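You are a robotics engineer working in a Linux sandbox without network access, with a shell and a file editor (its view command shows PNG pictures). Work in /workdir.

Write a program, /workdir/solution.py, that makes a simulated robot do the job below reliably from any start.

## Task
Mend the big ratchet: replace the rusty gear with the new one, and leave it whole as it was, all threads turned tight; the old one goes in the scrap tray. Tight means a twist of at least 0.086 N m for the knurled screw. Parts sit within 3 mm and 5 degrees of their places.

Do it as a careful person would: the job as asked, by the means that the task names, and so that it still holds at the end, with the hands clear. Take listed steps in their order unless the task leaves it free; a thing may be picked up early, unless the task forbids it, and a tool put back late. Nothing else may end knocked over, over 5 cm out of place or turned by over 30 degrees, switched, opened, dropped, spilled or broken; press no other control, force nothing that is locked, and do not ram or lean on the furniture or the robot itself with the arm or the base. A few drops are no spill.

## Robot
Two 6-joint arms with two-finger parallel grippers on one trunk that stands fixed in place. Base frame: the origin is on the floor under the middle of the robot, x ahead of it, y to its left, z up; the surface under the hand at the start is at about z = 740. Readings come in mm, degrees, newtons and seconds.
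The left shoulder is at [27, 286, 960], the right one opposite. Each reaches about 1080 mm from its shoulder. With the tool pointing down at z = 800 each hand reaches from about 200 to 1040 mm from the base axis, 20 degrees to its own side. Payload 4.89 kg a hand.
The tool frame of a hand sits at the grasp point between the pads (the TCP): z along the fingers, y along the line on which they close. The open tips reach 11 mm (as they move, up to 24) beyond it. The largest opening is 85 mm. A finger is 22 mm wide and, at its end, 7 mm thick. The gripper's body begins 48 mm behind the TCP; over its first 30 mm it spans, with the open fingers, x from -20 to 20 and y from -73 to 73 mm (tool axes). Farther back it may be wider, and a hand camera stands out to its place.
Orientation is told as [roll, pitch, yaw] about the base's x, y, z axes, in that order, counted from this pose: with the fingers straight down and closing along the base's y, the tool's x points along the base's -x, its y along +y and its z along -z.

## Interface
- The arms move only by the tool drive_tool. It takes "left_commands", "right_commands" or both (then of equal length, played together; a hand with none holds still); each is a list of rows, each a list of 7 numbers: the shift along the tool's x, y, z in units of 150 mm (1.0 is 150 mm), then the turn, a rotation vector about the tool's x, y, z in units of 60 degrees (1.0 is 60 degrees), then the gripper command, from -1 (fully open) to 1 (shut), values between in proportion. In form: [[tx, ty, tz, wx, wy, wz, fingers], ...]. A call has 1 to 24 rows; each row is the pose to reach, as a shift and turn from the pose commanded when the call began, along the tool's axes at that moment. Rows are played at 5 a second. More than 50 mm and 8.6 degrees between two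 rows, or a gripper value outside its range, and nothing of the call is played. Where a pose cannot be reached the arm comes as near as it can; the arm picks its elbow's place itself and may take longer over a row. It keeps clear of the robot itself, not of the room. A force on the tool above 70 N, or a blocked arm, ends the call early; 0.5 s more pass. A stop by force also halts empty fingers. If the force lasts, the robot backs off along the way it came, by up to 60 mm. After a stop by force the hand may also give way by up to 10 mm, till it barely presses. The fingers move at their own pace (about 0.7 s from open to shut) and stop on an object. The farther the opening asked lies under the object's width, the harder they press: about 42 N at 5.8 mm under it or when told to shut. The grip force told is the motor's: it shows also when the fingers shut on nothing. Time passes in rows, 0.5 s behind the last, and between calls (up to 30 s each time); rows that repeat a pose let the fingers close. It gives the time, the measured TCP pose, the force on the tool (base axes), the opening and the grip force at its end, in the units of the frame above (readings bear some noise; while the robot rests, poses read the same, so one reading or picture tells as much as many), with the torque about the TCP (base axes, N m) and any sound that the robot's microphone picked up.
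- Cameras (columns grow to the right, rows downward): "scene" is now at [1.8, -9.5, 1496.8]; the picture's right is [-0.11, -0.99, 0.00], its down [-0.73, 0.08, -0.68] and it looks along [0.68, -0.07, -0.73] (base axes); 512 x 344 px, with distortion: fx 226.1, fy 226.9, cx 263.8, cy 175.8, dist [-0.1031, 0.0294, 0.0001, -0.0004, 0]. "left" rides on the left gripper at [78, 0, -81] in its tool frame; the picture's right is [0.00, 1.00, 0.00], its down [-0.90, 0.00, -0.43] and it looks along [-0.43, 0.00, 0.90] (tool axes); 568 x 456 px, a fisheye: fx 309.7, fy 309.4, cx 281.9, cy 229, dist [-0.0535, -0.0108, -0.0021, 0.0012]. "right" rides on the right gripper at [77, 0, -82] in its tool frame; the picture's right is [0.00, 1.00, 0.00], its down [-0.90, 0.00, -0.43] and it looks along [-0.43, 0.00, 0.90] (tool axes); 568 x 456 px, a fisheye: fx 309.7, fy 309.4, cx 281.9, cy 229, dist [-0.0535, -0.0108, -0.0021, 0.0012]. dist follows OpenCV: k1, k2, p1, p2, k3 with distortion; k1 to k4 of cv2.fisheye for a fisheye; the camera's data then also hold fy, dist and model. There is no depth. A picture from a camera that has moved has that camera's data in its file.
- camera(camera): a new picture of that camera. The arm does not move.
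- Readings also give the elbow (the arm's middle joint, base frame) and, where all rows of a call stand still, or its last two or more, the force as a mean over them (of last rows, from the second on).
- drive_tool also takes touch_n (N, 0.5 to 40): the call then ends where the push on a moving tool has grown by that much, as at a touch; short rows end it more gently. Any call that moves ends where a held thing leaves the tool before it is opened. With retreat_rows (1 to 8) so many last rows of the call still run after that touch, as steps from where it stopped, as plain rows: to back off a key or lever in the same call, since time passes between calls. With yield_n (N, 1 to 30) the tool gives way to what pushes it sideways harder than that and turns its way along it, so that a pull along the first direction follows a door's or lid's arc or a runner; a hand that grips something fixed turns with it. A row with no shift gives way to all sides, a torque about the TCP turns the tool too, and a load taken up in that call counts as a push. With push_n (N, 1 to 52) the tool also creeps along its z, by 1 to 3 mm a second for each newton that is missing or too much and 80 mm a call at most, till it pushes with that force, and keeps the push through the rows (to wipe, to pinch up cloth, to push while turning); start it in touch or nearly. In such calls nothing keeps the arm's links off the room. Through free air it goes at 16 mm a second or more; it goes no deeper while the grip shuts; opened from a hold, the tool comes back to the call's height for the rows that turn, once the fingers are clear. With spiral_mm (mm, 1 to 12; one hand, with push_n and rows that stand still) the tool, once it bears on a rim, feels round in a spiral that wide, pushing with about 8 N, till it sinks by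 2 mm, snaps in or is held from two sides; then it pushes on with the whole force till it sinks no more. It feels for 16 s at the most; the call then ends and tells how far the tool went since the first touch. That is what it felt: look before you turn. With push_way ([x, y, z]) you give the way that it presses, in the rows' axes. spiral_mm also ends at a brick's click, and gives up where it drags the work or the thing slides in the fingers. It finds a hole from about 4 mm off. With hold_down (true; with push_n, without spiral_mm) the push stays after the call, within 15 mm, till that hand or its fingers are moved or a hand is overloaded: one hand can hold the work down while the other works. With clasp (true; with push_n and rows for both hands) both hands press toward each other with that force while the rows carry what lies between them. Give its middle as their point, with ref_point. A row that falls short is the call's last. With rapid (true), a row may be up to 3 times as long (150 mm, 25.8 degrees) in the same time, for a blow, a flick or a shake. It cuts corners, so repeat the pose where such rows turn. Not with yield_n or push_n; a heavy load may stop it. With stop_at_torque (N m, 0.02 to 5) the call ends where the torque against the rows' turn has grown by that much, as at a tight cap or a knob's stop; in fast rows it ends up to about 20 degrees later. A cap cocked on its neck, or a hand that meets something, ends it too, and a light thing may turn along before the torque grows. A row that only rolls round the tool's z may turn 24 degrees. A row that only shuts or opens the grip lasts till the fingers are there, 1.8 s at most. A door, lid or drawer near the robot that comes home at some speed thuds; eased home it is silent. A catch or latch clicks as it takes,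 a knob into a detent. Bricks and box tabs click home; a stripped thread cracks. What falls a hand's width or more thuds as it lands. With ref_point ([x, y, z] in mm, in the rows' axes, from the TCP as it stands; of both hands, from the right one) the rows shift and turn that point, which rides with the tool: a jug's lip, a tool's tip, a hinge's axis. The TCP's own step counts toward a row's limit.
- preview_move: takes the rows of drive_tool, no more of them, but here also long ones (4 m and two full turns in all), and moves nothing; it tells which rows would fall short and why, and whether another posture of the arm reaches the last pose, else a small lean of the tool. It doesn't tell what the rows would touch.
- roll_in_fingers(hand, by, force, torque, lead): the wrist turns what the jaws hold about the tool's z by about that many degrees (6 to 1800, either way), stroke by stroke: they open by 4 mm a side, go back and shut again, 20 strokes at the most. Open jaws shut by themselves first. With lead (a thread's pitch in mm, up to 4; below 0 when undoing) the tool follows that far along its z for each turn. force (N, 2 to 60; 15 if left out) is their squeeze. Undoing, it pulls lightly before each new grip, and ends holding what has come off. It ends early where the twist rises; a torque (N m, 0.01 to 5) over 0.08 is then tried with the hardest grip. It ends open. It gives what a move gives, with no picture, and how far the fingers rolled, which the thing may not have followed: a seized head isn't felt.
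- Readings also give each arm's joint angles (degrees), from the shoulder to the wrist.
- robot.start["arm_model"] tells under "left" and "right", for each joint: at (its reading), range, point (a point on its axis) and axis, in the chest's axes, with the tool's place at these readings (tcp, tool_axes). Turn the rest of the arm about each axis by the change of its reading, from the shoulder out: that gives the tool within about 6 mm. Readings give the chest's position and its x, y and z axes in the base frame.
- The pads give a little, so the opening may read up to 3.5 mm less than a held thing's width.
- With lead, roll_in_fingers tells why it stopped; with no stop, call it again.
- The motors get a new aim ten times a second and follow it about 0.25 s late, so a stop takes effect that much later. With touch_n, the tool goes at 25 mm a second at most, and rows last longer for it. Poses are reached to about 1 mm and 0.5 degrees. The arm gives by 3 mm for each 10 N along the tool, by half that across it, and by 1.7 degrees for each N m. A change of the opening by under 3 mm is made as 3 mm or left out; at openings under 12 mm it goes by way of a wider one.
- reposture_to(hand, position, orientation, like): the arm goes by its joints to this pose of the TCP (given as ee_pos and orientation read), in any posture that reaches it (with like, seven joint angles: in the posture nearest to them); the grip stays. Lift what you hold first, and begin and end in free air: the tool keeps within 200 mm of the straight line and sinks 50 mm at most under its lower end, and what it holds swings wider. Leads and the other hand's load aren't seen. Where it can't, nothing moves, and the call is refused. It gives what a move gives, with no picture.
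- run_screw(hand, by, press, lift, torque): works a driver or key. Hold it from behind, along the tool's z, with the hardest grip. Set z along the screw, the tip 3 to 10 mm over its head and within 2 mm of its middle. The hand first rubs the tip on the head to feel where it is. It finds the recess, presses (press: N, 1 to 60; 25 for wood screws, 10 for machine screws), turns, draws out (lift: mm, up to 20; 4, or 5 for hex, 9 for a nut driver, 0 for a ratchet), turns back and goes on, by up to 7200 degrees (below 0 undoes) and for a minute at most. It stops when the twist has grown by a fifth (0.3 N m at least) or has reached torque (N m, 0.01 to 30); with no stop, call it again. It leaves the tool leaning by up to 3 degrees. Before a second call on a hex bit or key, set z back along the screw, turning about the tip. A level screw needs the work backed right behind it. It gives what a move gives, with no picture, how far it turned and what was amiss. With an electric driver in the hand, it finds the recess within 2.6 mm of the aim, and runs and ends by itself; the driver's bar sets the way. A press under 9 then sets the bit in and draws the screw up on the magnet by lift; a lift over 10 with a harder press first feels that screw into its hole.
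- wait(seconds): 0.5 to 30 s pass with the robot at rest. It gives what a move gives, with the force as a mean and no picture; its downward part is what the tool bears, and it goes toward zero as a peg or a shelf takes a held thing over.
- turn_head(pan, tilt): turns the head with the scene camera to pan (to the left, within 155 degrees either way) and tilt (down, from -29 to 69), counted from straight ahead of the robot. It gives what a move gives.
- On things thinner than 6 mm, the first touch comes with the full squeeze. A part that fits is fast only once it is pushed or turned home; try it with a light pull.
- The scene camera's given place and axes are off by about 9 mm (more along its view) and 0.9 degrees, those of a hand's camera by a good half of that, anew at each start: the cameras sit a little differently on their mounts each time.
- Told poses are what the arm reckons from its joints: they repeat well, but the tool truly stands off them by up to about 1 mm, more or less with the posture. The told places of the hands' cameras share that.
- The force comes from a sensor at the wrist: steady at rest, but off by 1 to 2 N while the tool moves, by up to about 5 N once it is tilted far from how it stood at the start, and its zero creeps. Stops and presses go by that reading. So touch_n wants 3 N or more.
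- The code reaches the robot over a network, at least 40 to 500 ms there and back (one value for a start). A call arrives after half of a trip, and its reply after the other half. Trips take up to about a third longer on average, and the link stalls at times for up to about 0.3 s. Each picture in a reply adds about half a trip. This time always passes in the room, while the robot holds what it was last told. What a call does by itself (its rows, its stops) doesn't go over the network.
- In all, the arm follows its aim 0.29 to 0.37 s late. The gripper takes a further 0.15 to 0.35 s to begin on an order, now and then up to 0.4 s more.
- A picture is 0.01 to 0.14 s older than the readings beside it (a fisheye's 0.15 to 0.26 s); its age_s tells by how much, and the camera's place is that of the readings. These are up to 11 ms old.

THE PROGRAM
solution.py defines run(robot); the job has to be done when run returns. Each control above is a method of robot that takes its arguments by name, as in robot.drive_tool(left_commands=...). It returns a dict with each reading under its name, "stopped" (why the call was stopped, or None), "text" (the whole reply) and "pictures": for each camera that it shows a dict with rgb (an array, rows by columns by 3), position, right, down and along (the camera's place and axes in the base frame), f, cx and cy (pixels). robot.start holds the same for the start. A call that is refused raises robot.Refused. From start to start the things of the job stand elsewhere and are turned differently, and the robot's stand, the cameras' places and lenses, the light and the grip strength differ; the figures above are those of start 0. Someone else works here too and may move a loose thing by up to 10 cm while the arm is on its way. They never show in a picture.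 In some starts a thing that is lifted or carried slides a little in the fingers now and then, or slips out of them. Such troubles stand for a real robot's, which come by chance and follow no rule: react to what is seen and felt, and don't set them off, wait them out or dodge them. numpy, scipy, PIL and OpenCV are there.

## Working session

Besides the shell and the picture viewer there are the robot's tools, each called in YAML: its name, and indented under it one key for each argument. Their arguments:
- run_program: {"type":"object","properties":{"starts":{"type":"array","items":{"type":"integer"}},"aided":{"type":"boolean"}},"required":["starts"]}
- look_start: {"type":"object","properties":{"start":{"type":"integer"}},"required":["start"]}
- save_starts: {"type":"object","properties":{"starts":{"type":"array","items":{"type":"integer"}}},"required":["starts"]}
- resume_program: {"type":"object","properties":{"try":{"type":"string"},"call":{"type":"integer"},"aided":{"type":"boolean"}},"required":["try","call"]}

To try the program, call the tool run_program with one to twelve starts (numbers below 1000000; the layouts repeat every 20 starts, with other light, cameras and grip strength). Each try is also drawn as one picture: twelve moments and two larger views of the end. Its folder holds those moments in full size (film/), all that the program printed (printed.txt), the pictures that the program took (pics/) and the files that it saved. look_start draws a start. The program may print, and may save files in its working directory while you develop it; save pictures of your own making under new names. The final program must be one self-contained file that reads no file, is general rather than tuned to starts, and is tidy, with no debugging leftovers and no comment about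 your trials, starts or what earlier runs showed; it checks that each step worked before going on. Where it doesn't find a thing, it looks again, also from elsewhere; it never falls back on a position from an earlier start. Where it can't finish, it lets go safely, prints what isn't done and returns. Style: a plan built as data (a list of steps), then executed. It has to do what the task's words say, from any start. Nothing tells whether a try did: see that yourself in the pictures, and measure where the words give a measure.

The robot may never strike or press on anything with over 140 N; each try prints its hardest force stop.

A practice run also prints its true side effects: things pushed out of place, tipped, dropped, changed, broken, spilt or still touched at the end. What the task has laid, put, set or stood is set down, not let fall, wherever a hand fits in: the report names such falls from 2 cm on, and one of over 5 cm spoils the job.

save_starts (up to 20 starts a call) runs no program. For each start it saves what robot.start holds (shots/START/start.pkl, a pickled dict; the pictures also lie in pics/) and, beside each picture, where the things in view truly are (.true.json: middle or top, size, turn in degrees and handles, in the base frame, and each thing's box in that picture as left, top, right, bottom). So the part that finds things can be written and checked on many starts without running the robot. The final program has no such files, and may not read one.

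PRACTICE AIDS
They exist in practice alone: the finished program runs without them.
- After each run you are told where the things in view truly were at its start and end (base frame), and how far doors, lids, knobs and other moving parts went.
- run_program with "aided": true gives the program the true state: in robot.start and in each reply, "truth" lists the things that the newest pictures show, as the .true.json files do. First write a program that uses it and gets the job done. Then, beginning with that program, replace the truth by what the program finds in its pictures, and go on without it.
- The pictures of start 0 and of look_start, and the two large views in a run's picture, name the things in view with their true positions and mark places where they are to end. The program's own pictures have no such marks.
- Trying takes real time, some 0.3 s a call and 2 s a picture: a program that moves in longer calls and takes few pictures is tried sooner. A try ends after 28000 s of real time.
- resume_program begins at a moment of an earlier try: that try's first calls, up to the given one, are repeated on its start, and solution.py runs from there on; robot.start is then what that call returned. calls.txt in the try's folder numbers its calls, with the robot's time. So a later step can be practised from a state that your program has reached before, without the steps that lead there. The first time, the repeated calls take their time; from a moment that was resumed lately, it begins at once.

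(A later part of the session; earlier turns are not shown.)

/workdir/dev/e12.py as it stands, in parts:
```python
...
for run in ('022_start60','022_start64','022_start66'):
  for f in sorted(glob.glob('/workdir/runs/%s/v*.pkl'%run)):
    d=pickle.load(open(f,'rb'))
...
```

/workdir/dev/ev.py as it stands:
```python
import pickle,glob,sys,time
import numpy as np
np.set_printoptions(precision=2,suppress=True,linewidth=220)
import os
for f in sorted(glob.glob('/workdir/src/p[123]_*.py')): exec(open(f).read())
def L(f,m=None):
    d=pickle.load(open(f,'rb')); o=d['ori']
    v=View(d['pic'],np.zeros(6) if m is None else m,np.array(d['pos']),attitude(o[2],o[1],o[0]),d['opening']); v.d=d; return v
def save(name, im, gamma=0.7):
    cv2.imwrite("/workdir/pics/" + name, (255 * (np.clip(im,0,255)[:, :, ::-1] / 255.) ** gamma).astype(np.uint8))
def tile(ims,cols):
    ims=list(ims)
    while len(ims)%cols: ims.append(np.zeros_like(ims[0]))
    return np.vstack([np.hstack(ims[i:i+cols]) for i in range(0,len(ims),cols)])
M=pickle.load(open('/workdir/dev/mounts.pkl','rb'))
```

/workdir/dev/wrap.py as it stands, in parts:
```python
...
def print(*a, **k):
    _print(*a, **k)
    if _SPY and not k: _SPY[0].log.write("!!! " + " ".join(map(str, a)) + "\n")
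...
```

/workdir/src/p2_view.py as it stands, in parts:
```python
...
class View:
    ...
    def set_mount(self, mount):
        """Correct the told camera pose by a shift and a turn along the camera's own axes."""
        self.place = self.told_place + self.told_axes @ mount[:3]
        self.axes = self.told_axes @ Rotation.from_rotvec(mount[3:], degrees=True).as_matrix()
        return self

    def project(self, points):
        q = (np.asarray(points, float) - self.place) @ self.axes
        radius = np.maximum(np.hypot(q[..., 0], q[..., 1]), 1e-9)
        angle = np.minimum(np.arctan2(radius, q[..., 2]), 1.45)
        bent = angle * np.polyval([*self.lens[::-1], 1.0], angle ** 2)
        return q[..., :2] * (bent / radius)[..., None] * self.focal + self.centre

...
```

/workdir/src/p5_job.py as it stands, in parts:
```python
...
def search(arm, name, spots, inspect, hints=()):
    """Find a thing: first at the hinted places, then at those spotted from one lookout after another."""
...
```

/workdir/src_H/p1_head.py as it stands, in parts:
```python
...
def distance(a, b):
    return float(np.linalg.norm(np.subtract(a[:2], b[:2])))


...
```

```bash
cd /workdir/dev; grep -n '!!!' ../runs/047_start117/log.txt | head -20; python3 - <<'E'
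import re
n=0
for l in open('/workdir/runs/047_start117/log.txt'):
    m=re.match(r'(\d+) ',l)
    if m:n=int(m.group(1))
    if l.startswith('!!!'): print(n,l.strip())
    if m and '[screw' in l and n>150: print(n,l.split()[2][-40:],re.findall(r'\[(?:screw|cover)[^\]]*\]',l))
E
```

```text
143:!!! arming off 115
165:!!! DROP of width 38.6 at [ 779.6 -183.9  860. ]
166:!!! Trying to take off the cover: it slipped out of the fingers
276:!!! Trying to gather the screws: a fallen screw cannot be taken where it lies
373:!!! Trying to gather the screws: a fallen screw cannot be taken where it lies
422:!!! arming old 161
448:!!! DROP of width 19.0 at [865.7  59.2 868. ]
449:!!! Trying to put the rusty gear in the scrap tray: it slipped out of the fingers
490:!!! arming new 146
510:!!! DROP of width 19.0 at [710.5 -89.7 867.7]
511:!!! Trying to fit the new gear: it slipped out of the fingers
595:!!! arming on 110
701:!!! Trying to gather the screws: a fallen screw is nowhere to be seen
826:!!! Trying to gather the screws: a fallen screw is nowhere to be seen
842:!!! DROP of width 38.6 at [780.2 -90.5 859.7]
843:!!! Trying to put on the cover: it slipped out of the fingers
1142:!!! Trying to start the outer screw: the thread does not take the screw
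1191:!!! Trying to start the outer screw: the thread does not take the screw
1240:!!! Trying to start the outer screw: the thread does not take the screw
1288:!!! Trying to start the outer screw: the thread does not take the screw
136 !!! arming off 115
154 f_cover>lay_cover_aside>carry_cover>lift ['[cover 780 -126 819 y-90 t0]', '[screw1 780 -142 818 y3 t0]', '[screw2 780 -180 818 y23 t0]']
155 ke_off_cover>lay_cover_aside>carry_cover ['[cover 780 -208 800 y-90 t2]', '[screw1 780 -224 800 y4 t2]', '[screw2 818 -308 752 y63 t180]']
155 !!! DROP of width 38.6 at [ 779.6 -183.9  860. ]
155 !!! Trying to take off the cover: it slipped out of the fingers
267 !!! Trying to gather the screws: a fallen screw cannot be taken where it lies
367 !!! Trying to gather the screws: a fallen screw cannot be taken where it lies
380 ay_cover_aside>carry_cover>take>set_grip ['[cover 781 -208 800 y-89 t2]', '[screw1 781 -224 800 y4 t2]']
381 f_cover>lay_cover_aside>carry_cover>lift ['[cover 780 -208 819 y-89 t2]', '[screw1 781 -224 819 y4 t2]']
382 ke_off_cover>lay_cover_aside>carry_cover ['[cover 779 -221 811 y-91 t2]', '[screw1 779 -236 811 y3 t2]']
383 cover>lay_cover_aside>carry_cover>set_in ['[cover 779 -220 800 y-91 t2]', '[screw1 779 -236 800 y3 t2]']
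384 ver>lay_cover_aside>carry_cover>set_grip ['[cover 779 -221 800 y-91 t3]', '[screw1 779 -236 800 y3 t3]']
408 !!! arming old 161
437 !!! DROP of width 19.0 at [865.7  59.2 868. ]
437 !!! Trying to put the rusty gear in the scrap tray: it slipped out of the fingers
483 !!! arming new 146
504 !!! DROP of width 19.0 at [710.5 -89.7 867.7]
504 !!! Trying to fit the new gear: it slipped out of the fingers
596 !!! arming on 110
730 !!! Trying to gather the screws: a fallen screw is nowhere to be seen
897 !!! Trying to gather the screws: a fallen screw is nowhere to be seen
909 put_on_cover>carry_cover>take>set_grip ['[cover 780 -221 800 y-90 t3]', '[screw1 780 -237 800 y3 t3]']
910 put_on_cover>carry_cover>lift ['[cover 779 -221 819 y-90 t2]', '[screw1 779 -237 819 y3 t2]']
911 put_on_cover>carry_cover ['[cover 780 -167 801 y-90 t8]', '[screw1 779 -211 801 y-1 t103]']
911 !!! DROP of width 38.6 at [780.2 -90.5 859.7]
911 !!! Trying to put on the cover: it slipped out of the fingers
1019 _screws>right_part>pick_up>take>set_grip ['[screw2 817 -308 753 y64 t179]']
1020 er>gather_screws>right_part>pick_up>lift ['[screw2 816 -308 759 y64 t179]']
1021 _cover>gather_screws>right_part>put_down ['[screw2 546 -308 782 y64 t179]']
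1022 gather_screws>right_part>put_down>set_in ['[screw2 546 -307 753 y64 t179]']
1023 ther_screws>right_part>put_down>set_grip ['[screw2 547 -307 752 y64 t180]']
1048 _screws>right_part>pick_up>take>set_grip ['[screw2 546 -307 753 y64 t180]']
1049 er>gather_screws>right_part>pick_up>lift ['[screw2 546 -307 763 y65 t180]']
1050 _cover>gather_screws>right_part>put_down ['[screw2 545 -302 804 y-28 t76]']
1051 _cover>gather_screws>right_part>put_down ['[screw2 544 -302 779 y-27 t76]']
1052 gather_screws>right_part>put_down>set_in ['[screw2 545 -302 753 y-28 t76]']
1053 ther_screws>right_part>put_down>set_grip ['[screw2 538 -304 748 y-1 t90]']
1080 _screws>right_part>pick_up>take>set_grip ['[screw2 537 -304 748 y-2 t90]']
1081 er>gather_screws>right_part>pick_up>lift ['[screw2 537 -304 758 y-2 t90]']
1082 _cover>gather_screws>right_part>put_down ['[screw2 665 -319 847 y66 t1]']
1083 _cover>gather_screws>right_part>put_down ['[screw2 665 -319 795 y66 t1]']
1084 gather_screws>right_part>put_down>set_in ['[screw2 665 -318 764 y66 t2]']
1085 ther_screws>right_part>put_down>set_grip ['[screw2 665 -318 761 y67 t0]']
1102 ay_cover_aside>carry_cover>take>set_grip ['[screw1 779 -212 801 y-1 t103]']
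1103 n_cover>lay_cover_aside>carry_cover>lift ['[cover 780 -167 821 y-90 t8]', '[screw1 779 -211 821 y-2 t103]']
1104 put_on_cover>lay_cover_aside>carry_cover ['[cover 780 -222 810 y-90 t1]', '[screw1 780 -267 816 y2 t95]']
1105 cover>lay_cover_aside>carry_cover>set_in ['[cover 781 -222 800 y-90 t2]', '[screw1 780 -266 808 y4 t92]']
1106 ver>lay_cover_aside>carry_cover>set_grip ['[cover 781 -222 800 y-90 t3]', '[screw1 780 -266 809 y4 t92]']
1120 put_on_cover>carry_cover>take>set_grip ['[cover 781 -223 800 y-90 t3]', '[screw1 780 -266 809 y1 t97]']
1121 put_on_cover>carry_cover>lift ['[cover 781 -223 819 y-90 t2]', '[screw1 781 -266 827 y1 t98]']
1122 put_on_cover>carry_cover ['[cover 779 -128 840 y-91 t2]', '[screw1 778 -170 848 y4 t88]']
1123 put_on_cover>carry_cover>set_in ['[cover 780 -127 799 y-91 t1]', '[screw1 778 -169 806 y3 t89]']
1124 put_on_cover>carry_cover>set_grip ['[cover 780 -127 797 y-91 t0]', '[screw1 778 -170 804 y-1 t100]']
1151 start_screw>fetch_screw>take>set_grip ['[screw2 665 -318 762 y67 t0]']
1152 start_screw>fetch_screw>lift ['[screw2 665 -318 772 y67 t0]']
1153 start_screw>fetch_screw ['[screw2 779 -143 833 y67 t0]']
1154 start_screw>fetch_screw ['[screw2 780 -143 832 y-131 t0]']
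1155 start_screw>fetch_screw>set_in ['[screw1 779 -171 804 y0 t98]', '[screw2 780 -143 802 y-131 t0]']
1156 start_screw ['[screw1 775 -171 804 y19 t98]', '[screw2 780 -143 801 y-53 t0]']
1158 start_screw>regrip_screw ['[screw1 781 -175 801 y-8 t76]']
1159 start_screw>regrip_screw ['[screw1 781 -175 801 y-7 t74]']
1174 start_screw>take>set_grip ['[screw1 781 -175 801 y-5 t72]']
1175 start_screw ['[screw1 775 -178 801 y72 t72]']
1176 start_screw>regrip_screw>set_grip ['[screw1 775 -178 801 y72 t73]']
1177 start_screw>regrip_screw ['[screw1 775 -179 801 y96 t72]']
1179 start_screw>regrip_screw>take>set_grip ['[screw1 775 -178 801 y97 t72]']
1180 start_screw>holds_fast ['[screw1 775 -178 805 y97 t72]']
1181 start_screw>holds_fast ['[screw1 775 -178 801 y97 t72]']
1182 start_screw ['[screw1 777 -184 801 y175 t72]']
1183 start_screw>regrip_screw>set_grip ['[cover 780 -127 797 y-90 t0]', '[screw1 777 -184 801 y176 t71]']
1184 start_screw>regrip_screw ['[screw1 777 -184 801 y178 t71]']
1186 start_screw>regrip_screw>take>set_grip ['[screw1 778 -184 801 y-173 t72]']
1187 start_screw>holds_fast ['[cover 780 -127 797 y-91 t0]', '[screw1 778 -184 803 y-174 t72]']
1188 start_screw>holds_fast ['[cover 780 -127 797 y-90 t0]', '[screw1 779 -183 802 y-174 t72]']
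1189 start_screw ['[cover 781 -126 797 y-90 t0]', '[screw1 785 -182 801 y-97 t73]']
1190 start_screw>regrip_screw>set_grip ['[screw1 785 -182 801 y-96 t72]']
1191 start_screw>regrip_screw ['[screw1 783 -176 801 y157 t71]', '[screw2 780 -143 801 y-56 t0]']
1192 start_screw>regrip_screw ['[screw1 784 -176 801 y152 t72]']
1193 start_screw>regrip_screw>take>set_grip ['[screw1 782 -175 801 y170 t72]']
1194 start_screw>holds_fast ['[screw1 782 -175 802 y170 t72]']
1195 start_screw>holds_fast ['[screw1 782 -175 801 y170 t72]']
1196 start_screw ['[cover 780 -127 797 y-90 t0]', '[screw1 776 -177 801 y-112 t72]']
1200 start_screw>regrip_screw>take>set_grip ['[screw1 776 -178 801 y-99 t72]']
1201 start_screw>holds_fast ['[screw1 776 -178 805 y-99 t72]']
1202 start_screw>holds_fast ['[screw1 776 -178 801 y-99 t72]']
1203 start_screw ['[cover 780 -126 797 y-91 t0]', '[screw1 777 -183 801 y-22 t73]']
1204 start_screw>regrip_screw>set_grip ['[screw1 777 -183 801 y-21 t72]']
1205 start_screw>regrip_screw ['[screw1 778 -184 801 y1 t71]']
1207 start_screw>regrip_screw>take>set_grip ['[cover 780 -126 797 y-90 t0]', '[screw1 778 -184 801 y8 t70]']
1208 start_screw>holds_fast ['[screw1 778 -184 803 y7 t71]']
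1209 start_screw>holds_fast ['[screw1 778 -184 801 y7 t71]']
1209 !!! Trying to start the outer screw: the thread does not take the screw
1210 let_go>set_grip ['[screw1 778 -184 801 y8 t71]']
1222 start_screw>take>set_grip ['[screw1 778 -185 801 y8 t69]']
1223 start_screw ['[cover 780 -127 797 y-91 t0]', '[screw1 784 -183 801 y82 t72]']
1224 start_screw>regrip_screw>set_grip ['[screw1 784 -183 801 y87 t68]']
1227 start_screw>regrip_screw>take>set_grip ['[screw1 785 -182 801 y95 t69]']
1228 start_screw>holds_fast ['[screw1 784 -182 805 y95 t69]']
1229 start_screw>holds_fast ['[screw1 785 -182 801 y95 t69]']
1230 start_screw ['[cover 780 -127 797 y-90 t0]', '[screw1 782 -176 801 y171 t71]']
1231 start_screw>regrip_screw>set_grip ['[screw1 782 -176 801 y169 t72]']
1234 start_screw>regrip_screw>take>set_grip ['[screw1 781 -175 801 y-177 t73]']
1235 start_screw>holds_fast ['[screw1 781 -175 803 y-177 t73]']
1236 start_screw>holds_fast ['[screw1 781 -175 801 y-177 t73]']
1237 start_screw ['[screw1 776 -177 801 y-99 t73]']
1238 start_screw>regrip_screw>set_grip ['[screw1 776 -177 801 y-98 t73]']
1239 start_screw>regrip_screw ['[screw2 780 -143 801 y-69 t0]']
1240 start_screw>regrip_screw>take>set_grip ['[screw1 775 -178 801 y-91 t73]']
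1241 start_screw>holds_fast ['[screw1 775 -178 805 y-91 t73]']
1242 start_screw>holds_fast ['[screw1 775 -178 801 y-91 t73]']
1243 start_screw ['[screw1 777 -183 801 y-13 t73]']
1244 start_screw>regrip_screw>set_grip ['[screw1 777 -184 801 y-13 t73]']
1245 start_screw>regrip_screw ['[screw1 780 -185 801 y37 t70]']
1246 start_screw>regrip_screw ['[screw1 780 -185 801 y34 t70]']
1247 start_screw>regrip_screw>take>set_grip ['[screw1 779 -184 801 y15 t71]']
1248 start_screw>holds_fast ['[screw1 778 -184 803 y15 t71]']
1249 start_screw>holds_fast ['[screw1 779 -184 801 y15 t71]']
1250 start_screw ['[cover 780 -126 797 y-91 t0]', '[screw1 783 -181 801 y92 t72]']
1251 start_screw>regrip_screw>set_grip ['[screw1 784 -182 801 y90 t71]']
1254 start_screw>regrip_screw>take>set_grip ['[screw1 784 -182 801 y99 t70]']
1255 start_screw>holds_fast ['[screw1 784 -181 804 y99 t70]']
1256 start_screw>holds_fast ['[screw1 784 -183 802 y99 t70]']
1256 !!! Trying to start the outer screw: the thread does not take the screw
1257 let_go>set_grip ['[screw1 784 -181 801 y99 t73]']
1269 start_screw>take>set_grip ['[cover 780 -127 797 y-91 t0]', '[screw1 784 -181 801 y104 t71]']
1270 start_screw ['[cover 780 -126 797 y-90 t0]', '[screw1 782 -175 801 y-179 t73]']
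1271 start_screw>regrip_screw>set_grip ['[screw1 782 -175 801 y179 t73]']
1272 start_screw>regrip_screw ['[screw1 780 -175 801 y-77 t72]']
1274 start_screw>regrip_screw>take>set_grip ['[cover 780 -127 797 y-90 t0]', '[screw1 782 -176 801 y-84 t73]']
1275 start_screw>holds_fast ['[screw1 781 -176 803 y-84 t73]']
1276 start_screw>holds_fast ['[screw1 781 -176 802 y-84 t73]']
1277 start_screw ['[screw1 776 -177 801 y-5 t73]']
1278 start_screw>regrip_screw>set_grip ['[screw1 776 -177 801 y-6 t73]']
1281 start_screw>regrip_screw>take>set_grip ['[cover 780 -126 797 y-90 t0]', '[screw1 775 -178 801 y-5 t73]']
1282 start_screw>holds_fast ['[screw1 775 -178 805 y-5 t73]']
1283 start_screw>holds_fast ['[screw1 775 -178 801 y-5 t73]']
1284 start_screw ['[cover 780 -127 797 y-90 t0]', '[screw1 778 -184 801 y74 t73]']
1287 start_screw>regrip_screw>take>set_grip ['[screw1 779 -184 801 y80 t72]']
1288 start_screw>holds_fast ['[screw1 778 -184 803 y80 t72]']
1289 start_screw>holds_fast ['[screw1 779 -184 801 y80 t72]']
1290 start_screw ['[cover 780 -126 797 y-90 t0]', '[screw1 784 -182 801 y159 t73]']
1291 start_screw>regrip_screw>set_grip ['[cover 780 -127 797 y-90 t0]', '[screw1 784 -182 801 y158 t71]']
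1294 start_screw>regrip_screw>take>set_grip ['[screw1 785 -181 801 y163 t71]']
1295 start_screw>holds_fast ['[screw1 785 -181 805 y163 t70]']
1296 start_screw>holds_fast ['[screw1 785 -181 801 y163 t70]']
1297 start_screw ['[cover 780 -126 797 y-90 t0]', '[screw1 783 -175 801 y-119 t72]']
1298 start_screw>regrip_screw>set_grip ['[screw1 782 -175 801 y-120 t74]']
1299 start_screw>regrip_screw ['[screw1 777 -179 801 y-102 t71]']
1301 start_screw>regrip_screw>take>set_grip ['[screw1 775 -178 801 y-118 t73]']
1302 start_screw>holds_fast ['[screw1 775 -178 805 y-118 t73]']
1303 start_screw>holds_fast ['[screw1 775 -178 802 y-118 t73]']
1303 !!! Trying to start the outer screw: the thread does not take the screw
1304 let_go>set_grip ['[screw1 775 -178 801 y-120 t73]']
1315 start_screw>take>set_grip ['[cover 780 -127 797 y-90 t0]', '[screw1 775 -178 801 y-120 t72]']
1316 start_screw ['[screw1 778 -184 801 y-42 t72]']
1317 start_screw>regrip_screw>set_grip ['[screw1 778 -184 801 y-43 t72]']
1318 start_screw>regrip_screw ['[screw1 778 -184 801 y-35 t71]']
1320 start_screw>regrip_screw>take>set_grip ['[screw1 779 -184 801 y-28 t72]']
1321 start_screw>holds_fast ['[cover 780 -127 797 y-91 t0]', '[screw1 778 -184 803 y-28 t72]']
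1322 start_screw>holds_fast ['[screw1 779 -184 802 y-28 t72]']
1323 start_screw ['[cover 780 -127 797 y-90 t0]', '[screw1 784 -182 801 y51 t73]']
1324 start_screw>regrip_screw>set_grip ['[screw1 784 -182 801 y50 t71]']
1327 start_screw>regrip_screw>take>set_grip ['[screw1 785 -181 801 y59 t73]']
1328 start_screw>holds_fast ['[screw1 786 -181 805 y59 t73]']
1329 start_screw>holds_fast ['[screw1 785 -181 801 y59 t73]']
1330 start_screw ['[cover 780 -126 797 y-90 t0]', '[screw1 783 -174 801 y137 t73]']
1331 start_screw>regrip_screw>set_grip ['[screw1 783 -175 801 y138 t75]']
1332 start_screw>regrip_screw ['[screw1 782 -175 801 y139 t74]', '[screw2 780 -143 801 y-76 t0]']
1334 start_screw>regrip_screw>take>set_grip ['[screw1 781 -175 801 y149 t72]']
1335 start_screw>holds_fast ['[screw1 781 -175 804 y148 t72]']
1336 start_screw>holds_fast ['[screw1 781 -175 801 y149 t72]']
1337 start_screw ['[cover 780 -127 797 y-90 t0]', '[screw1 776 -178 801 y-134 t72]']
1338 start_screw>regrip_screw>set_grip ['[screw1 776 -178 801 y-135 t72]']
1339 start_screw>regrip_screw ['[screw1 776 -178 801 y-118 t72]']
1341 start_screw>regrip_screw>take>set_grip ['[screw1 775 -179 801 y-113 t72]']
1342 start_screw>holds_fast ['[screw1 775 -179 804 y-113 t72]']
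1343 start_screw>holds_fast ['[screw1 775 -179 802 y-113 t72]']
1344 start_screw ['[screw1 777 -184 801 y-36 t72]']
1345 start_screw>regrip_screw>set_grip ['[screw1 777 -184 801 y-36 t73]']
1346 start_screw>regrip_screw ['[screw1 778 -184 801 y-33 t71]']
1347 start_screw>regrip_screw>take>set_grip ['[screw1 779 -184 801 y-23 t73]']
1348 start_screw>holds_fast ['[screw1 778 -185 804 y-23 t73]']
1349 start_screw>holds_fast ['[screw1 778 -184 801 y-23 t73]']
1349 !!! Trying to start the outer screw: the thread does not take the screw
1350 let_go>set_grip ['[screw1 778 -185 801 y-23 t72]']
1361 start_screw>take>set_grip ['[screw1 778 -184 801 y-25 t71]']
1362 start_screw ['[screw1 784 -182 801 y54 t72]']
1363 start_screw>regrip_screw>set_grip ['[screw1 784 -182 801 y53 t71]']
1365 start_screw>regrip_screw>take>set_grip ['[screw1 785 -181 801 y63 t71]']
1366 start_screw>holds_fast ['[screw1 785 -182 805 y63 t71]']
1367 start_screw>holds_fast ['[screw1 785 -182 801 y63 t71]']
1368 start_screw ['[screw1 783 -175 801 y142 t72]']
1369 start_screw>regrip_screw>set_grip ['[screw1 783 -176 801 y142 t74]']
1370 start_screw>regrip_screw ['[screw1 776 -177 801 y-110 t72]']
1372 start_screw>regrip_screw>take>set_grip ['[screw1 776 -179 801 y-89 t71]']
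1373 start_screw>holds_fast ['[screw1 776 -179 806 y-89 t71]']
1374 start_screw>holds_fast ['[screw1 776 -179 802 y-89 t71]']
1375 start_screw ['[screw1 778 -184 801 y-12 t72]']
1376 start_screw>regrip_screw>set_grip ['[screw1 778 -184 801 y-13 t72]']
1379 start_screw>regrip_screw>take>set_grip ['[cover 780 -126 797 y-90 t0]', '[screw1 779 -184 801 y-3 t71]']
1380 start_screw>holds_fast ['[screw1 778 -184 803 y-3 t71]']
1381 start_screw>holds_fast ['[screw1 778 -184 801 y-3 t71]']
1382 start_screw ['[cover 780 -127 797 y-90 t0]', '[screw1 784 -182 801 y74 t73]']
1383 start_screw>regrip_screw>set_grip ['[screw1 784 -182 801 y75 t71]']
1386 start_screw>regrip_screw>take>set_grip ['[screw1 785 -181 801 y89 t71]']
1387 start_screw>holds_fast ['[screw1 784 -181 805 y89 t71]']
1388 start_screw>holds_fast ['[screw1 785 -181 801 y89 t71]']
1389 start_screw ['[screw1 782 -176 801 y166 t72]']
1390 start_screw>regrip_screw>set_grip ['[screw1 782 -176 801 y165 t72]']
1391 start_screw>regrip_screw ['[screw1 780 -175 801 y-78 t72]']
1393 start_screw>regrip_screw>take>set_grip ['[screw1 780 -175 801 y-89 t70]']
1394 start_screw>holds_fast ['[screw1 780 -175 804 y-89 t70]']
1395 start_screw>holds_fast ['[screw1 780 -174 801 y-89 t71]']
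1395 !!! Trying to start the outer screw: the thread does not take the screw
1396 let_go>set_grip ['[screw1 780 -175 801 y-84 t74]']
1408 start_screw>take>set_grip ['[screw1 780 -174 801 y-91 t70]']
1409 start_screw ['[screw1 775 -180 801 y-15 t71]']
1410 start_screw>regrip_screw>set_grip ['[screw1 775 -180 801 y-24 t71]']
1411 start_screw>regrip_screw ['[screw2 780 -143 801 y-78 t0]']
1413 start_screw>regrip_screw>take>set_grip ['[screw1 775 -178 801 y-24 t73]']
1414 start_screw>holds_fast ['[screw1 775 -178 806 y-24 t73]']
1415 start_screw>holds_fast ['[screw1 775 -178 801 y-24 t73]']
1416 start_screw ['[cover 780 -127 797 y-91 t0]', '[screw1 777 -184 801 y54 t73]']
1417 start_screw>regrip_screw>set_grip ['[screw1 777 -184 801 y53 t74]']
1418 start_screw>regrip_screw ['[screw1 777 -184 801 y51 t72]']
1419 start_screw>regrip_screw>take>set_grip ['[screw1 778 -184 801 y61 t71]']
1420 start_screw>holds_fast ['[screw1 778 -184 803 y61 t71]']
1421 start_screw>holds_fast ['[screw1 778 -184 801 y61 t71]']
1422 start_screw ['[cover 780 -127 797 y-90 t0]', '[screw1 784 -182 801 y137 t73]']
1423 start_screw>regrip_screw>set_grip ['[screw1 784 -182 801 y137 t72]']
1424 start_screw>regrip_screw ['[screw1 784 -182 801 y138 t72]', '[screw2 780 -143 801 y-82 t0]']
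1426 start_screw>regrip_screw>take>set_grip ['[screw1 785 -181 801 y135 t71]']
1427 start_screw>holds_fast ['[screw1 785 -181 805 y135 t71]']
1428 start_screw>holds_fast ['[screw1 785 -181 801 y135 t71]']
1429 start_screw ['[screw1 783 -176 801 y-151 t73]']
1432 start_screw>regrip_screw>take>set_grip ['[screw1 782 -175 801 y-134 t73]']
1433 start_screw>holds_fast ['[screw1 782 -175 804 y-135 t73]']
1434 start_screw>holds_fast ['[screw1 782 -175 801 y-135 t73]']
1435 start_screw ['[screw1 777 -177 801 y-57 t73]']
1436 start_screw>regrip_screw>set_grip ['[screw1 777 -177 801 y-58 t73]']
1437 start_screw>regrip_screw ['[screw1 776 -178 801 y-24 t72]']
1439 start_screw>regrip_screw>take>set_grip ['[screw1 776 -179 801 y-18 t73]']
1440 start_screw>holds_fast ['[screw1 776 -179 805 y-18 t73]']
1441 start_screw>holds_fast ['[screw1 775 -179 802 y-18 t73]']
1441 !!! Trying to start the outer screw: the thread does not take the screw
1442 let_go>set_grip ['[screw1 776 -178 801 y-37 t74]']
1443 !!! Not done: start the outer screw; tighten the outer screw; tighten the inner screw; square up the new gear; look the ratchet over
1443 !!! calls 1443
```

```bash
cd /workdir/dev; python3 - <<'E'
import re,glob
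import numpy as np
for d in sorted(glob.glob('/workdir/runs/047*')+glob.glob('/workdir/runs/044*')):
    n=0; out=[]
    for l in open(d+'/log.txt'):
        m=re.match(r'(\d+) ',l)
        if m:n=int(m.group(1))
        m=re.search(r'fit find_head n\d+: (\S+) (\S+) yaw \S+ z (\S+) score (\S+)',l)
        if m and float(m.group(4))>=0.25: out.append('%d:%s'%(n,m.group(4)[1:]))
    print(d[-12:],' '.join(out))
E
python3 - <<'E'
import re
n=0
for l in open('/workdir/runs/047_start118/log.txt'):
    m=re.match(r'(\d+) ',l)
    if m:n=int(m.group(1))
    if l.startswith('!!!'): print(n,l.strip())
    if m and '[screw' in l and n>200: print(n,l.split()[2][-30:],re.findall(r'\[(?:screw|cover)[^\]]*\]',l))
E
```

```text
044_start106 37:.47 37:.48 139:.43 139:.60 233:.56 337:.56 365:.56 381:.57 397:.56 397:.39 574:.28 577:.56 577:.39 608:.29 611:.55 611:.38 638:.28 640:.29 643:.55 643:.38 646:.56 646:.37 669:.43 669:.28 672:.42 672:.28 675:.38 678:.39 815:.44 815:.60
044_start110 37:.49 37:.52 142:.45 142:.64 163:.41 163:.26 166:.40 166:.27 210:.39
044_start116 37:.54 37:.51 142:.50 142:.57 163:.48 163:.33 165:.48 165:.32 235:.47 235:.25 276:.44 461:.48 461:.26 463:.48 463:.25 466:.42 494:.49 494:.25 497:.49 500:.44 528:.49 528:.29 547:.48 549:.48 552:.45 555:.45 688:.52 688:.66
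044_start117 37:.51 37:.54 137:.44 137:.58 158:.47 158:.26 161:.48 161:.27 274:.48 274:.26
044_start119 40:.52 40:.53 142:.48 142:.61 163:.46 163:.34 166:.46 166:.33 239:.42 507:.45 507:.28 510:.46 510:.28 513:.43 547:.42 585:.42 601:.42 616:.43 616:.53 669:.28 671:.29 674:.41 674:.55 703:.31 706:.26 709:.42 709:.54 712:.42 712:.52 735:.47 735:.30 738:.46 738:.29 741:.42 744:.43 881:.47 881:.63
044_start124 37:.55 37:.58 140:.50 140:.67 162:.52 162:.34 165:.52 165:.34 198:.42 372:.49 372:.31 375:.50 375:.29 378:.43 406:.50 406:.29 409:.50 409:.31 412:.44 440:.48 440:.30 460:.49 460:.31 462:.49 462:.32 465:.43 468:.43 582:.50 582:.66
047_start105 37:.51 37:.50 139:.47 139:.64 160:.28 160:.32 163:.30 163:.32 226:.56 301:.57 317:.56 333:.56 333:.41 505:.56 505:.40 538:.56 538:.40 590:.28 593:.27 596:.56 596:.41 628:.56 628:.40 631:.55 631:.40 654:.46 657:.47 657:.27 660:.40 662:.40 774:.48 774:.63
047_start110 37:.49 37:.51 144:.45 144:.63 242:.54 359:.53 635:.26 638:.27 641:.55 701:.54 717:.55 733:.54 733:.42 761:.26 764:.25 767:.53 767:.43 803:.26 805:.26 808:.54 808:.43 843:.27 846:.27 849:.54 849:.42 876:.29 879:.29 882:.54 882:.43 885:.54 885:.43 908:.45 908:.29 911:.45 911:.29 914:.42 917:.43 1054:.47 1054:.63
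047_start112 37:.56 37:.57 141:.51 141:.64 162:.58 162:.28 164:.58 164:.27 249:.58 249:.29 493:.49 493:.25 496:.49 496:.27 566:.42 594:.51 594:.32 597:.52 597:.33 600:.42 646:.52 646:.30 664:.52 664:.31 666:.52 666:.32 669:.42 672:.42 788:.54 788:.66
047_start114 37:.52 37:.54 143:.46 143:.61 164:.51 164:.65 337:.49 337:.63 358:.52 358:.59 398:.46 398:.62 415:.46 415:.62 525:.47 525:.65
047_start117 37:.51 37:.52 148:.44 148:.55 168:.47 168:.25 171:.48 171:.26 271:.47 271:.25 607:.46 610:.44 733:.45 924:.42 927:.41 1090:.41 1136:.42 1139:.44 1142:.42 1145:.41 1167:.59 1167:.44 1215:.58 1215:.41 1262:.60 1262:.37 1309:.58 1309:.48 1355:.59 1355:.42 1401:.58 1401:.37
047_start118 37:.51 37:.51 144:.47 144:.63 165:.48 165:.63 354:.46 354:.60 437:.48 542:.31 542:.46 545:.48 739:.49 887:.48 1115:.31 1117:.30 1120:.48 1288:.29 1291:.48 1463:.28 1466:.29 1469:.48 1625:.29 1628:.30 1631:.49 1781:.30 1784:.30 1787:.48 1964:.31 1967:.28 1970:.49 2126:.25 2129:.49 2284:.29 2287:.30 2290:.48
132 !!! arming off 22
151 !!! DROP of width 38.6 at [729.9  11.  839.4]
151 !!! Trying to take off the cover: it slipped out of the fingers
199 !!! arming old 63
224 !!! DROP of width 19.0 at [707.1  59.5 867.6]
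224 !!! Trying to put the rusty gear in the scrap tray: it slipped out of the fingers
273 !!! arming new 186
296 !!! DROP of width 19.0 at [730.1  10.2 825.6]
296 !!! Trying to fit the new gear: it slipped out of the fingers
343 !!! arming on 79
360 over>carry_cover>take>set_grip ['[cover 730 -121 800 y-90 t3]', '[screw1 730 -138 800 y10 t3]', '[screw2 730 -175 802 y7 t3]']
361 put_on_cover>carry_cover>lift ['[cover 729 -121 817 y-90 t2]', '[screw1 729 -138 817 y10 t2]', '[screw2 729 -174 818 y8 t2]']
362 put_on_cover>carry_cover ['[cover 730 -72 797 y-91 t0]', '[screw1 728 -73 804 y9 t90]', '[screw2 763 -121 749 y92 t90]']
362 !!! DROP of width 38.6 at [730.  -13.9 859.9]
362 !!! Trying to put on the cover: it slipped out of the fingers
410 >right_part>pick_up>reach_down ['[screw1 728 -73 803 y9 t90]']
411 right_part>pick_up>let_go>rise ['[screw1 728 -73 804 y9 t90]']
415 >right_part>pick_up>reach_down ['[screw1 728 -73 803 y9 t90]']
420 >right_part>pick_up>reach_down ['[screw1 727 -72 803 y10 t90]']
428 ght_part>pick_up>take>set_grip ['[screw1 727 -72 803 y1 t89]']
429 screws>right_part>pick_up>lift ['[screw1 727 -72 813 y1 t89]']
430 her_screws>right_part>put_down ['[screw1 612 -218 799 y-89 t71]']
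431 ews>right_part>put_down>set_in ['[screw1 612 -218 767 y-89 t71]']
432 s>right_part>put_down>set_grip ['[screw1 610 -218 766 y-88 t74]']
538 !!! Trying to gather the screws: a fallen screw cannot be taken where it lies
703 !!! Trying to gather the screws: a fallen screw is nowhere to be seen
717 !!! Trying to put on the cover: the right arm does not reach [730. -83. 832.]
881 !!! Trying to gather the screws: a fallen screw is nowhere to be seen
1085 !!! Trying to gather the screws: a fallen screw is nowhere to be seen
1099 !!! Trying to put on the cover: the right arm does not reach [730. -83. 832.]
1102 let_go>set_grip ['[cover 806 -72 747 y-95 t0]', '[screw2 761 -117 749 y-86 t90]']
1285 !!! Trying to gather the screws: a fallen screw is nowhere to be seen
1436 !!! Trying to gather the screws: a fallen screw is nowhere to be seen
1622 !!! Trying to start the inner screw: a fallen screw is nowhere to be seen
1777 !!! Trying to start the inner screw: a fallen screw is nowhere to be seen
1960 !!! Trying to start the inner screw: a fallen screw is nowhere to be seen
2119 !!! Trying to start the inner screw: a fallen screw is nowhere to be seen
2280 !!! Trying to start the inner screw: a fallen screw is nowhere to be seen
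2466 !!! Trying to start the inner screw: a fallen screw is nowhere to be seen
2466 !!! Not done: start the inner screw; start the outer screw; tighten the outer screw; tighten the inner screw; square up the new gear; look the ratchet over
2466 !!! calls 2466
```

```bash
cd /workdir/dev; cat > w1.py <<'E'
from ev import *
d=sys.argv[1]; P=np.array(list(map(float,sys.argv[2].split(',')))); a,b=int(sys.argv[3]),int(sys.argv[4])
ims=[]
for f in sorted(glob.glob('/workdir/runs/%s/v*.pkl'%d),key=lambda f:int(os.path.basename(f)[1:-4])):
    n=int(os.path.basename(f)[1:-4])
    if not a<=n<=b: continue
    v=L(f); v.set_mount(v.d['mount'])
    if distance(v.tcp,P)>110 or v.tcp[2]>900: continue
    u=v.project(P); M_=np.array([[2.2,0,200-2.2*u[0]],[0,2.2,200-2.2*u[1]]])
    im=cv2.warpAffine(v.rgb,M_,(400,400),flags=cv2.INTER_CUBIC); cv2.putText(im,"%d %s"%(n,v.d['where'][-28:]),(4,16),0,0.5,(255,255,0),1); ims.append(im)
save('m.png',tile(ims[:8],4)); print(len(ims))
E
python3 w1.py 047_start118 763,-121,749 440 480; python3 lg.py 047_start118 440 540 'fit_part|reach_down|take>|!!!' | cut -c1-170 | head -50; python3 lg.py 047_start118 704 722 | cut -c1-200;  python3 lg.py 047_start118 1094 1104 | cut -c1-200
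```

```text
7
      fit_part a fallen screw: 617.7 -217.3 768.9 yaw 2 tilt 71 score 1.39 |   [screw1 610 -218 766 y-88 t74] [screw2 763 -121 749 y92 t90] 
      fit_part a fallen screw: 756.0 -121.6 748.8 yaw -177 tilt 91 score 1.11 |   [screw1 610 -218 766 y-88 t74] [screw2 763 -121 749 y92 t90] 
      fit_part a fallen screw: 765.1 -100.8 750.9 yaw 30 tilt 160 score 0.88 |   [screw1 610 -218 766 y-88 t74] [screw2 763 -121 749 y92 t90] 
476 pick_up>reach_down r 1 p[756.5,-122.2,870.0] o0,-0,3 F-0,0,-0 op29.6/0.0
477 pick_up>reach_down r 21{touch_n: 8.0} p[756.9,-121.4,818.2] o0,-0,3 F1,0,4 op29.6/0.1 TOUCH [cover 731 -72 798 y-92 t3]
481 pick_up>reach_down r 1 p[763.0,-120.5,870.1] o-0,-0,-87 F0,0,-0 op38.6/0.0
482 pick_up>reach_down r 22{touch_n: 8.0} p[763.9,-120.8,816.8] o-0,-0,-87 F-1,1,3 op38.6/1.3 TOUCH [cover 731 -72 798 y-91 t4]
486 pick_up>reach_down r 1 p[757.3,-123.5,870.3] o-0,0,43 F1,1,-0 op38.6/0.1
487 pick_up>reach_down r 22{touch_n: 8.0} p[757.8,-123.5,817.5] o0,0,43 F-0,-1,4 op38.6/0.4 TOUCH [cover 731 -72 798 y-91 t2]
491 pick_up>reach_down r 1 p[757.6,-120.6,870.9] o0,0,-37 F0,1,-0 op38.6/0.0
492 pick_up>reach_down r 22{touch_n: 8.0} p[758.1,-119.4,817.8] o0,0,-37 F1,0,1 op38.6/0.3 TOUCH [cover 731 -72 797 y-91 t1]
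496 pick_up>reach_down r 1 p[748.0,-121.2,869.8] o0,0,3 F1,1,0 op29.6/0.0
497 pick_up>reach_down r 21{touch_n: 8.0} p[748.4,-121.3,818.8] o0,0,3 F-1,0,5 op29.6/0.4 TOUCH 
501 pick_up>reach_down r 1 p[763.0,-112.8,870.6] o0,0,-87 F1,0,0 op38.6/0.0
502 pick_up>reach_down r 22{touch_n: 8.0} p[763.2,-113.1,817.9] o-0,0,-87 F1,1,4 op38.6/1.2 TOUCH 
506 pick_up>reach_down r 1 p[752.4,-129.3,870.3] o0,0,43 F1,1,0 op38.6/0.0
507 pick_up>reach_down r 21{touch_n: 8.0} p[752.0,-129.4,818.1] o0,0,43 F1,1,2 op38.6/0.2 TOUCH 
511 pick_up>reach_down r 1 p[751.2,-115.1,869.8] o-0,-0,-37 F1,0,-0 op38.6/0.2
512 pick_up>reach_down r 22{touch_n: 8.0} p[751.0,-114.8,814.0] o-0,-0,-37 F0,1,2 op38.6/0.1 TOUCH [cover 731 -73 799 y-91 t7]
516 pick_up>reach_down r 1 p[763.7,-121.3,870.1] o0,-0,3 F1,1,-1 op29.6/0.0
517 pick_up>reach_down r 21{touch_n: 8.0} p[764.2,-120.5,812.7] o0,-0,3 F1,3,1 op29.2/0.1 TOUCH 
521 pick_up>reach_down r 1 p[765.1,-129.5,869.2] o0,-0,-87 F1,0,0 op38.2/0.1
522 pick_up>reach_down r 21{touch_n: 8.0} p[764.6,-129.8,813.1] o0,-0,-87 F1,0,0 op38.2/0.1 TOUCH [cover 785 -81 763 y-114 t20]
526 pick_up>reach_down r 1 p[762.9,-117.7,869.9] o0,-0,43 F1,0,-0 op38.2/0.0
527 pick_up>reach_down r 22{touch_n: 8.0} p[765.0,-117.8,800.8] o0,-0,43 F4,1,-2 op38.2/0.0 TOUCH 
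531 pick_up>reach_down r 1 p[764.6,-123.8,869.8] o0,0,-37 F0,0,-0 op38.2/0.0
532 pick_up>reach_down r 22{touch_n: 8.0} p[764.8,-124.5,817.6] o-0,-0,-37 F0,1,2 op36.3/0.6 TOUCH 
536 pick_up>reach_down r 1 p[746.1,-121.6,869.8] o-0,-35,-0 F0,-1,2 op30.4/0.0
537 pick_up>reach_down r 21{touch_n: 8.0} p[745.7,-120.2,812.9] o-0,-35,-0 F0,0,3 op30.4/0.0 TOUCH 
!!! Trying to gather the screws: a fallen screw cannot be taken where it lies
704 peer>look_from r 4 p[764.2,-86.7,875.5] o0,15,-0 F0,2,-1 op84.6/0.1
706 peer>look_from r camera p[764.5,-87.0,875.5] o0,15,-0
      fit inspect_cover n151: 735.76 -42.56 yaw -90.91 z 790.0 score 0.13
709 look_at_cover>inspect_cover r camera p[777.4,-94.6,860.1] o0,-0,-25
      fit fit_in_space n151: 794.09 -45.83 yaw -115.19 z 750.2 score 0.18
711 lay_cover_aside>carry_cover r 5 p[808.5,-48.4,859.8] o0,19,-0 F0,1,-1 op52.6/0.0
712 carry_cover>reach_down r 1 p[807.4,-48.3,857.7] o0,19,-0 F0,2,-2 op52.6/0.1 [right hand out of reach,approached as far as the arm can: row 1 (row 1: joint 3 at its end (1 is at the shoulder); shor
713 carry_cover>reach_down r 17{touch_n: 8.0} p[809.3,-46.2,775.6] o0,19,0 F0,2,-1 op52.6/0.0
714 carry_cover>reach_down r 1 p[809.3,-46.1,775.3] o0,20,0 F0,2,-0 op52.6/0.1
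715 take>set_grip r 1 p[809.7,-45.9,776.4] o0,20,0 F-0,2,2 op38.6/36.6  [cover 789 -81 761 y-109 t20]
716 carry_cover>lift r 7{touch_n: 18.0} p[808.7,-46.8,797.6] o0,20,0 F1,2,-4 op38.6/36.9  [cover 789 -82 782 y-109 t19]
717 lay_cover_aside>carry_cover r 10 p[807.3,-46.8,849.7] o0,19,0 F0,1,-3 op38.6/36.2 [right hand out of reach,approached as far as the arm can: row 3 (row 3: joint 3 at its end (1 is at the shoulder)
!!! Trying to put on the cover: the right arm does not reach [730. -83. 832.]
718 1059.9 let_go r 2 p[809.5,-45.8,816.5] o0,20,0 F0,2,-4 op38.6/36.6  [cover 789 -81 801 y-109 t20]
719 let_go>set_in r 22{touch_n: 5.0} p[809.7,-45.5,776.4] o0,20,0 F-0,1,-3 op38.6/36.7 TOUCH [cover 790 -81 761 y-109 t20]
720 let_go>set_grip r 1 p[809.4,-46.3,776.8] o0,20,0 F0,1,-0 op51.1/0.1  [cover 789 -80 761 y-109 t20]
1094 lay_cover_aside>carry_cover r 5 p[806.1,-49.2,859.9] o0,19,-1 F-0,2,-1 op51.9/0.1 [right hand out of reach,approached as far as the arm can: row 5 (row 5: joint 3 at its end (1 is at the shoulder
1095 carry_cover>reach_down r 1 p[805.0,-49.2,857.8] o-0,20,-1 F0,2,-1 op51.9/0.1 [right hand out of reach,approached as far as the arm can: row 1 (row 1: joint 3 at its end (1 is at the shoulder); sh
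1096 carry_cover>reach_down r 17{touch_n: 8.0} p[808.7,-44.7,776.9] o0,21,1 F-0,1,-1 op51.9/0.0
1097 take>set_grip r 1 p[809.2,-44.8,776.6] o0,21,1 F-1,2,-1 op38.6/36.1  [cover 790 -80 761 y-109 t20]
1098 carry_cover>lift r 7{touch_n: 18.0} p[807.9,-45.4,799.0] o0,21,1 F-0,2,-4 op38.6/36.7  [cover 789 -81 783 y-109 t20]
1099 lay_cover_aside>carry_cover r 10 p[807.9,-45.3,798.9] o0,21,1 F-1,2,-4 op38.6/36.8 [right hand out of reach,approached as far as the arm can: row 1 (row 1: joint 3 at its end (1 is at the shoulde
!!! Trying to put on the cover: the right arm does not reach [730. -83. 832.]
1100 1532.1 let_go r 1 p[806.9,-45.3,816.0] o0,21,1 F-1,2,-4 op38.6/36.7  [cover 788 -80 800 y-109 t19]
1101 let_go>set_in r 23{touch_n: 5.0} p[807.3,-45.1,816.8] o0,21,1 F0,2,-4 op38.6/36.5 [right hand out of reach,approached as far as the arm can: row 1 (row 1: joint 3 at its end (1 is at the shoulder
1102 let_go>set_grip r 1 p[807.3,-45.3,816.8] o0,20,1 F-0,2,-2 op51.1/0.0  [cover 806 -72 747 y-95 t0] [screw2 761 -117 749 y-86 t90]
```

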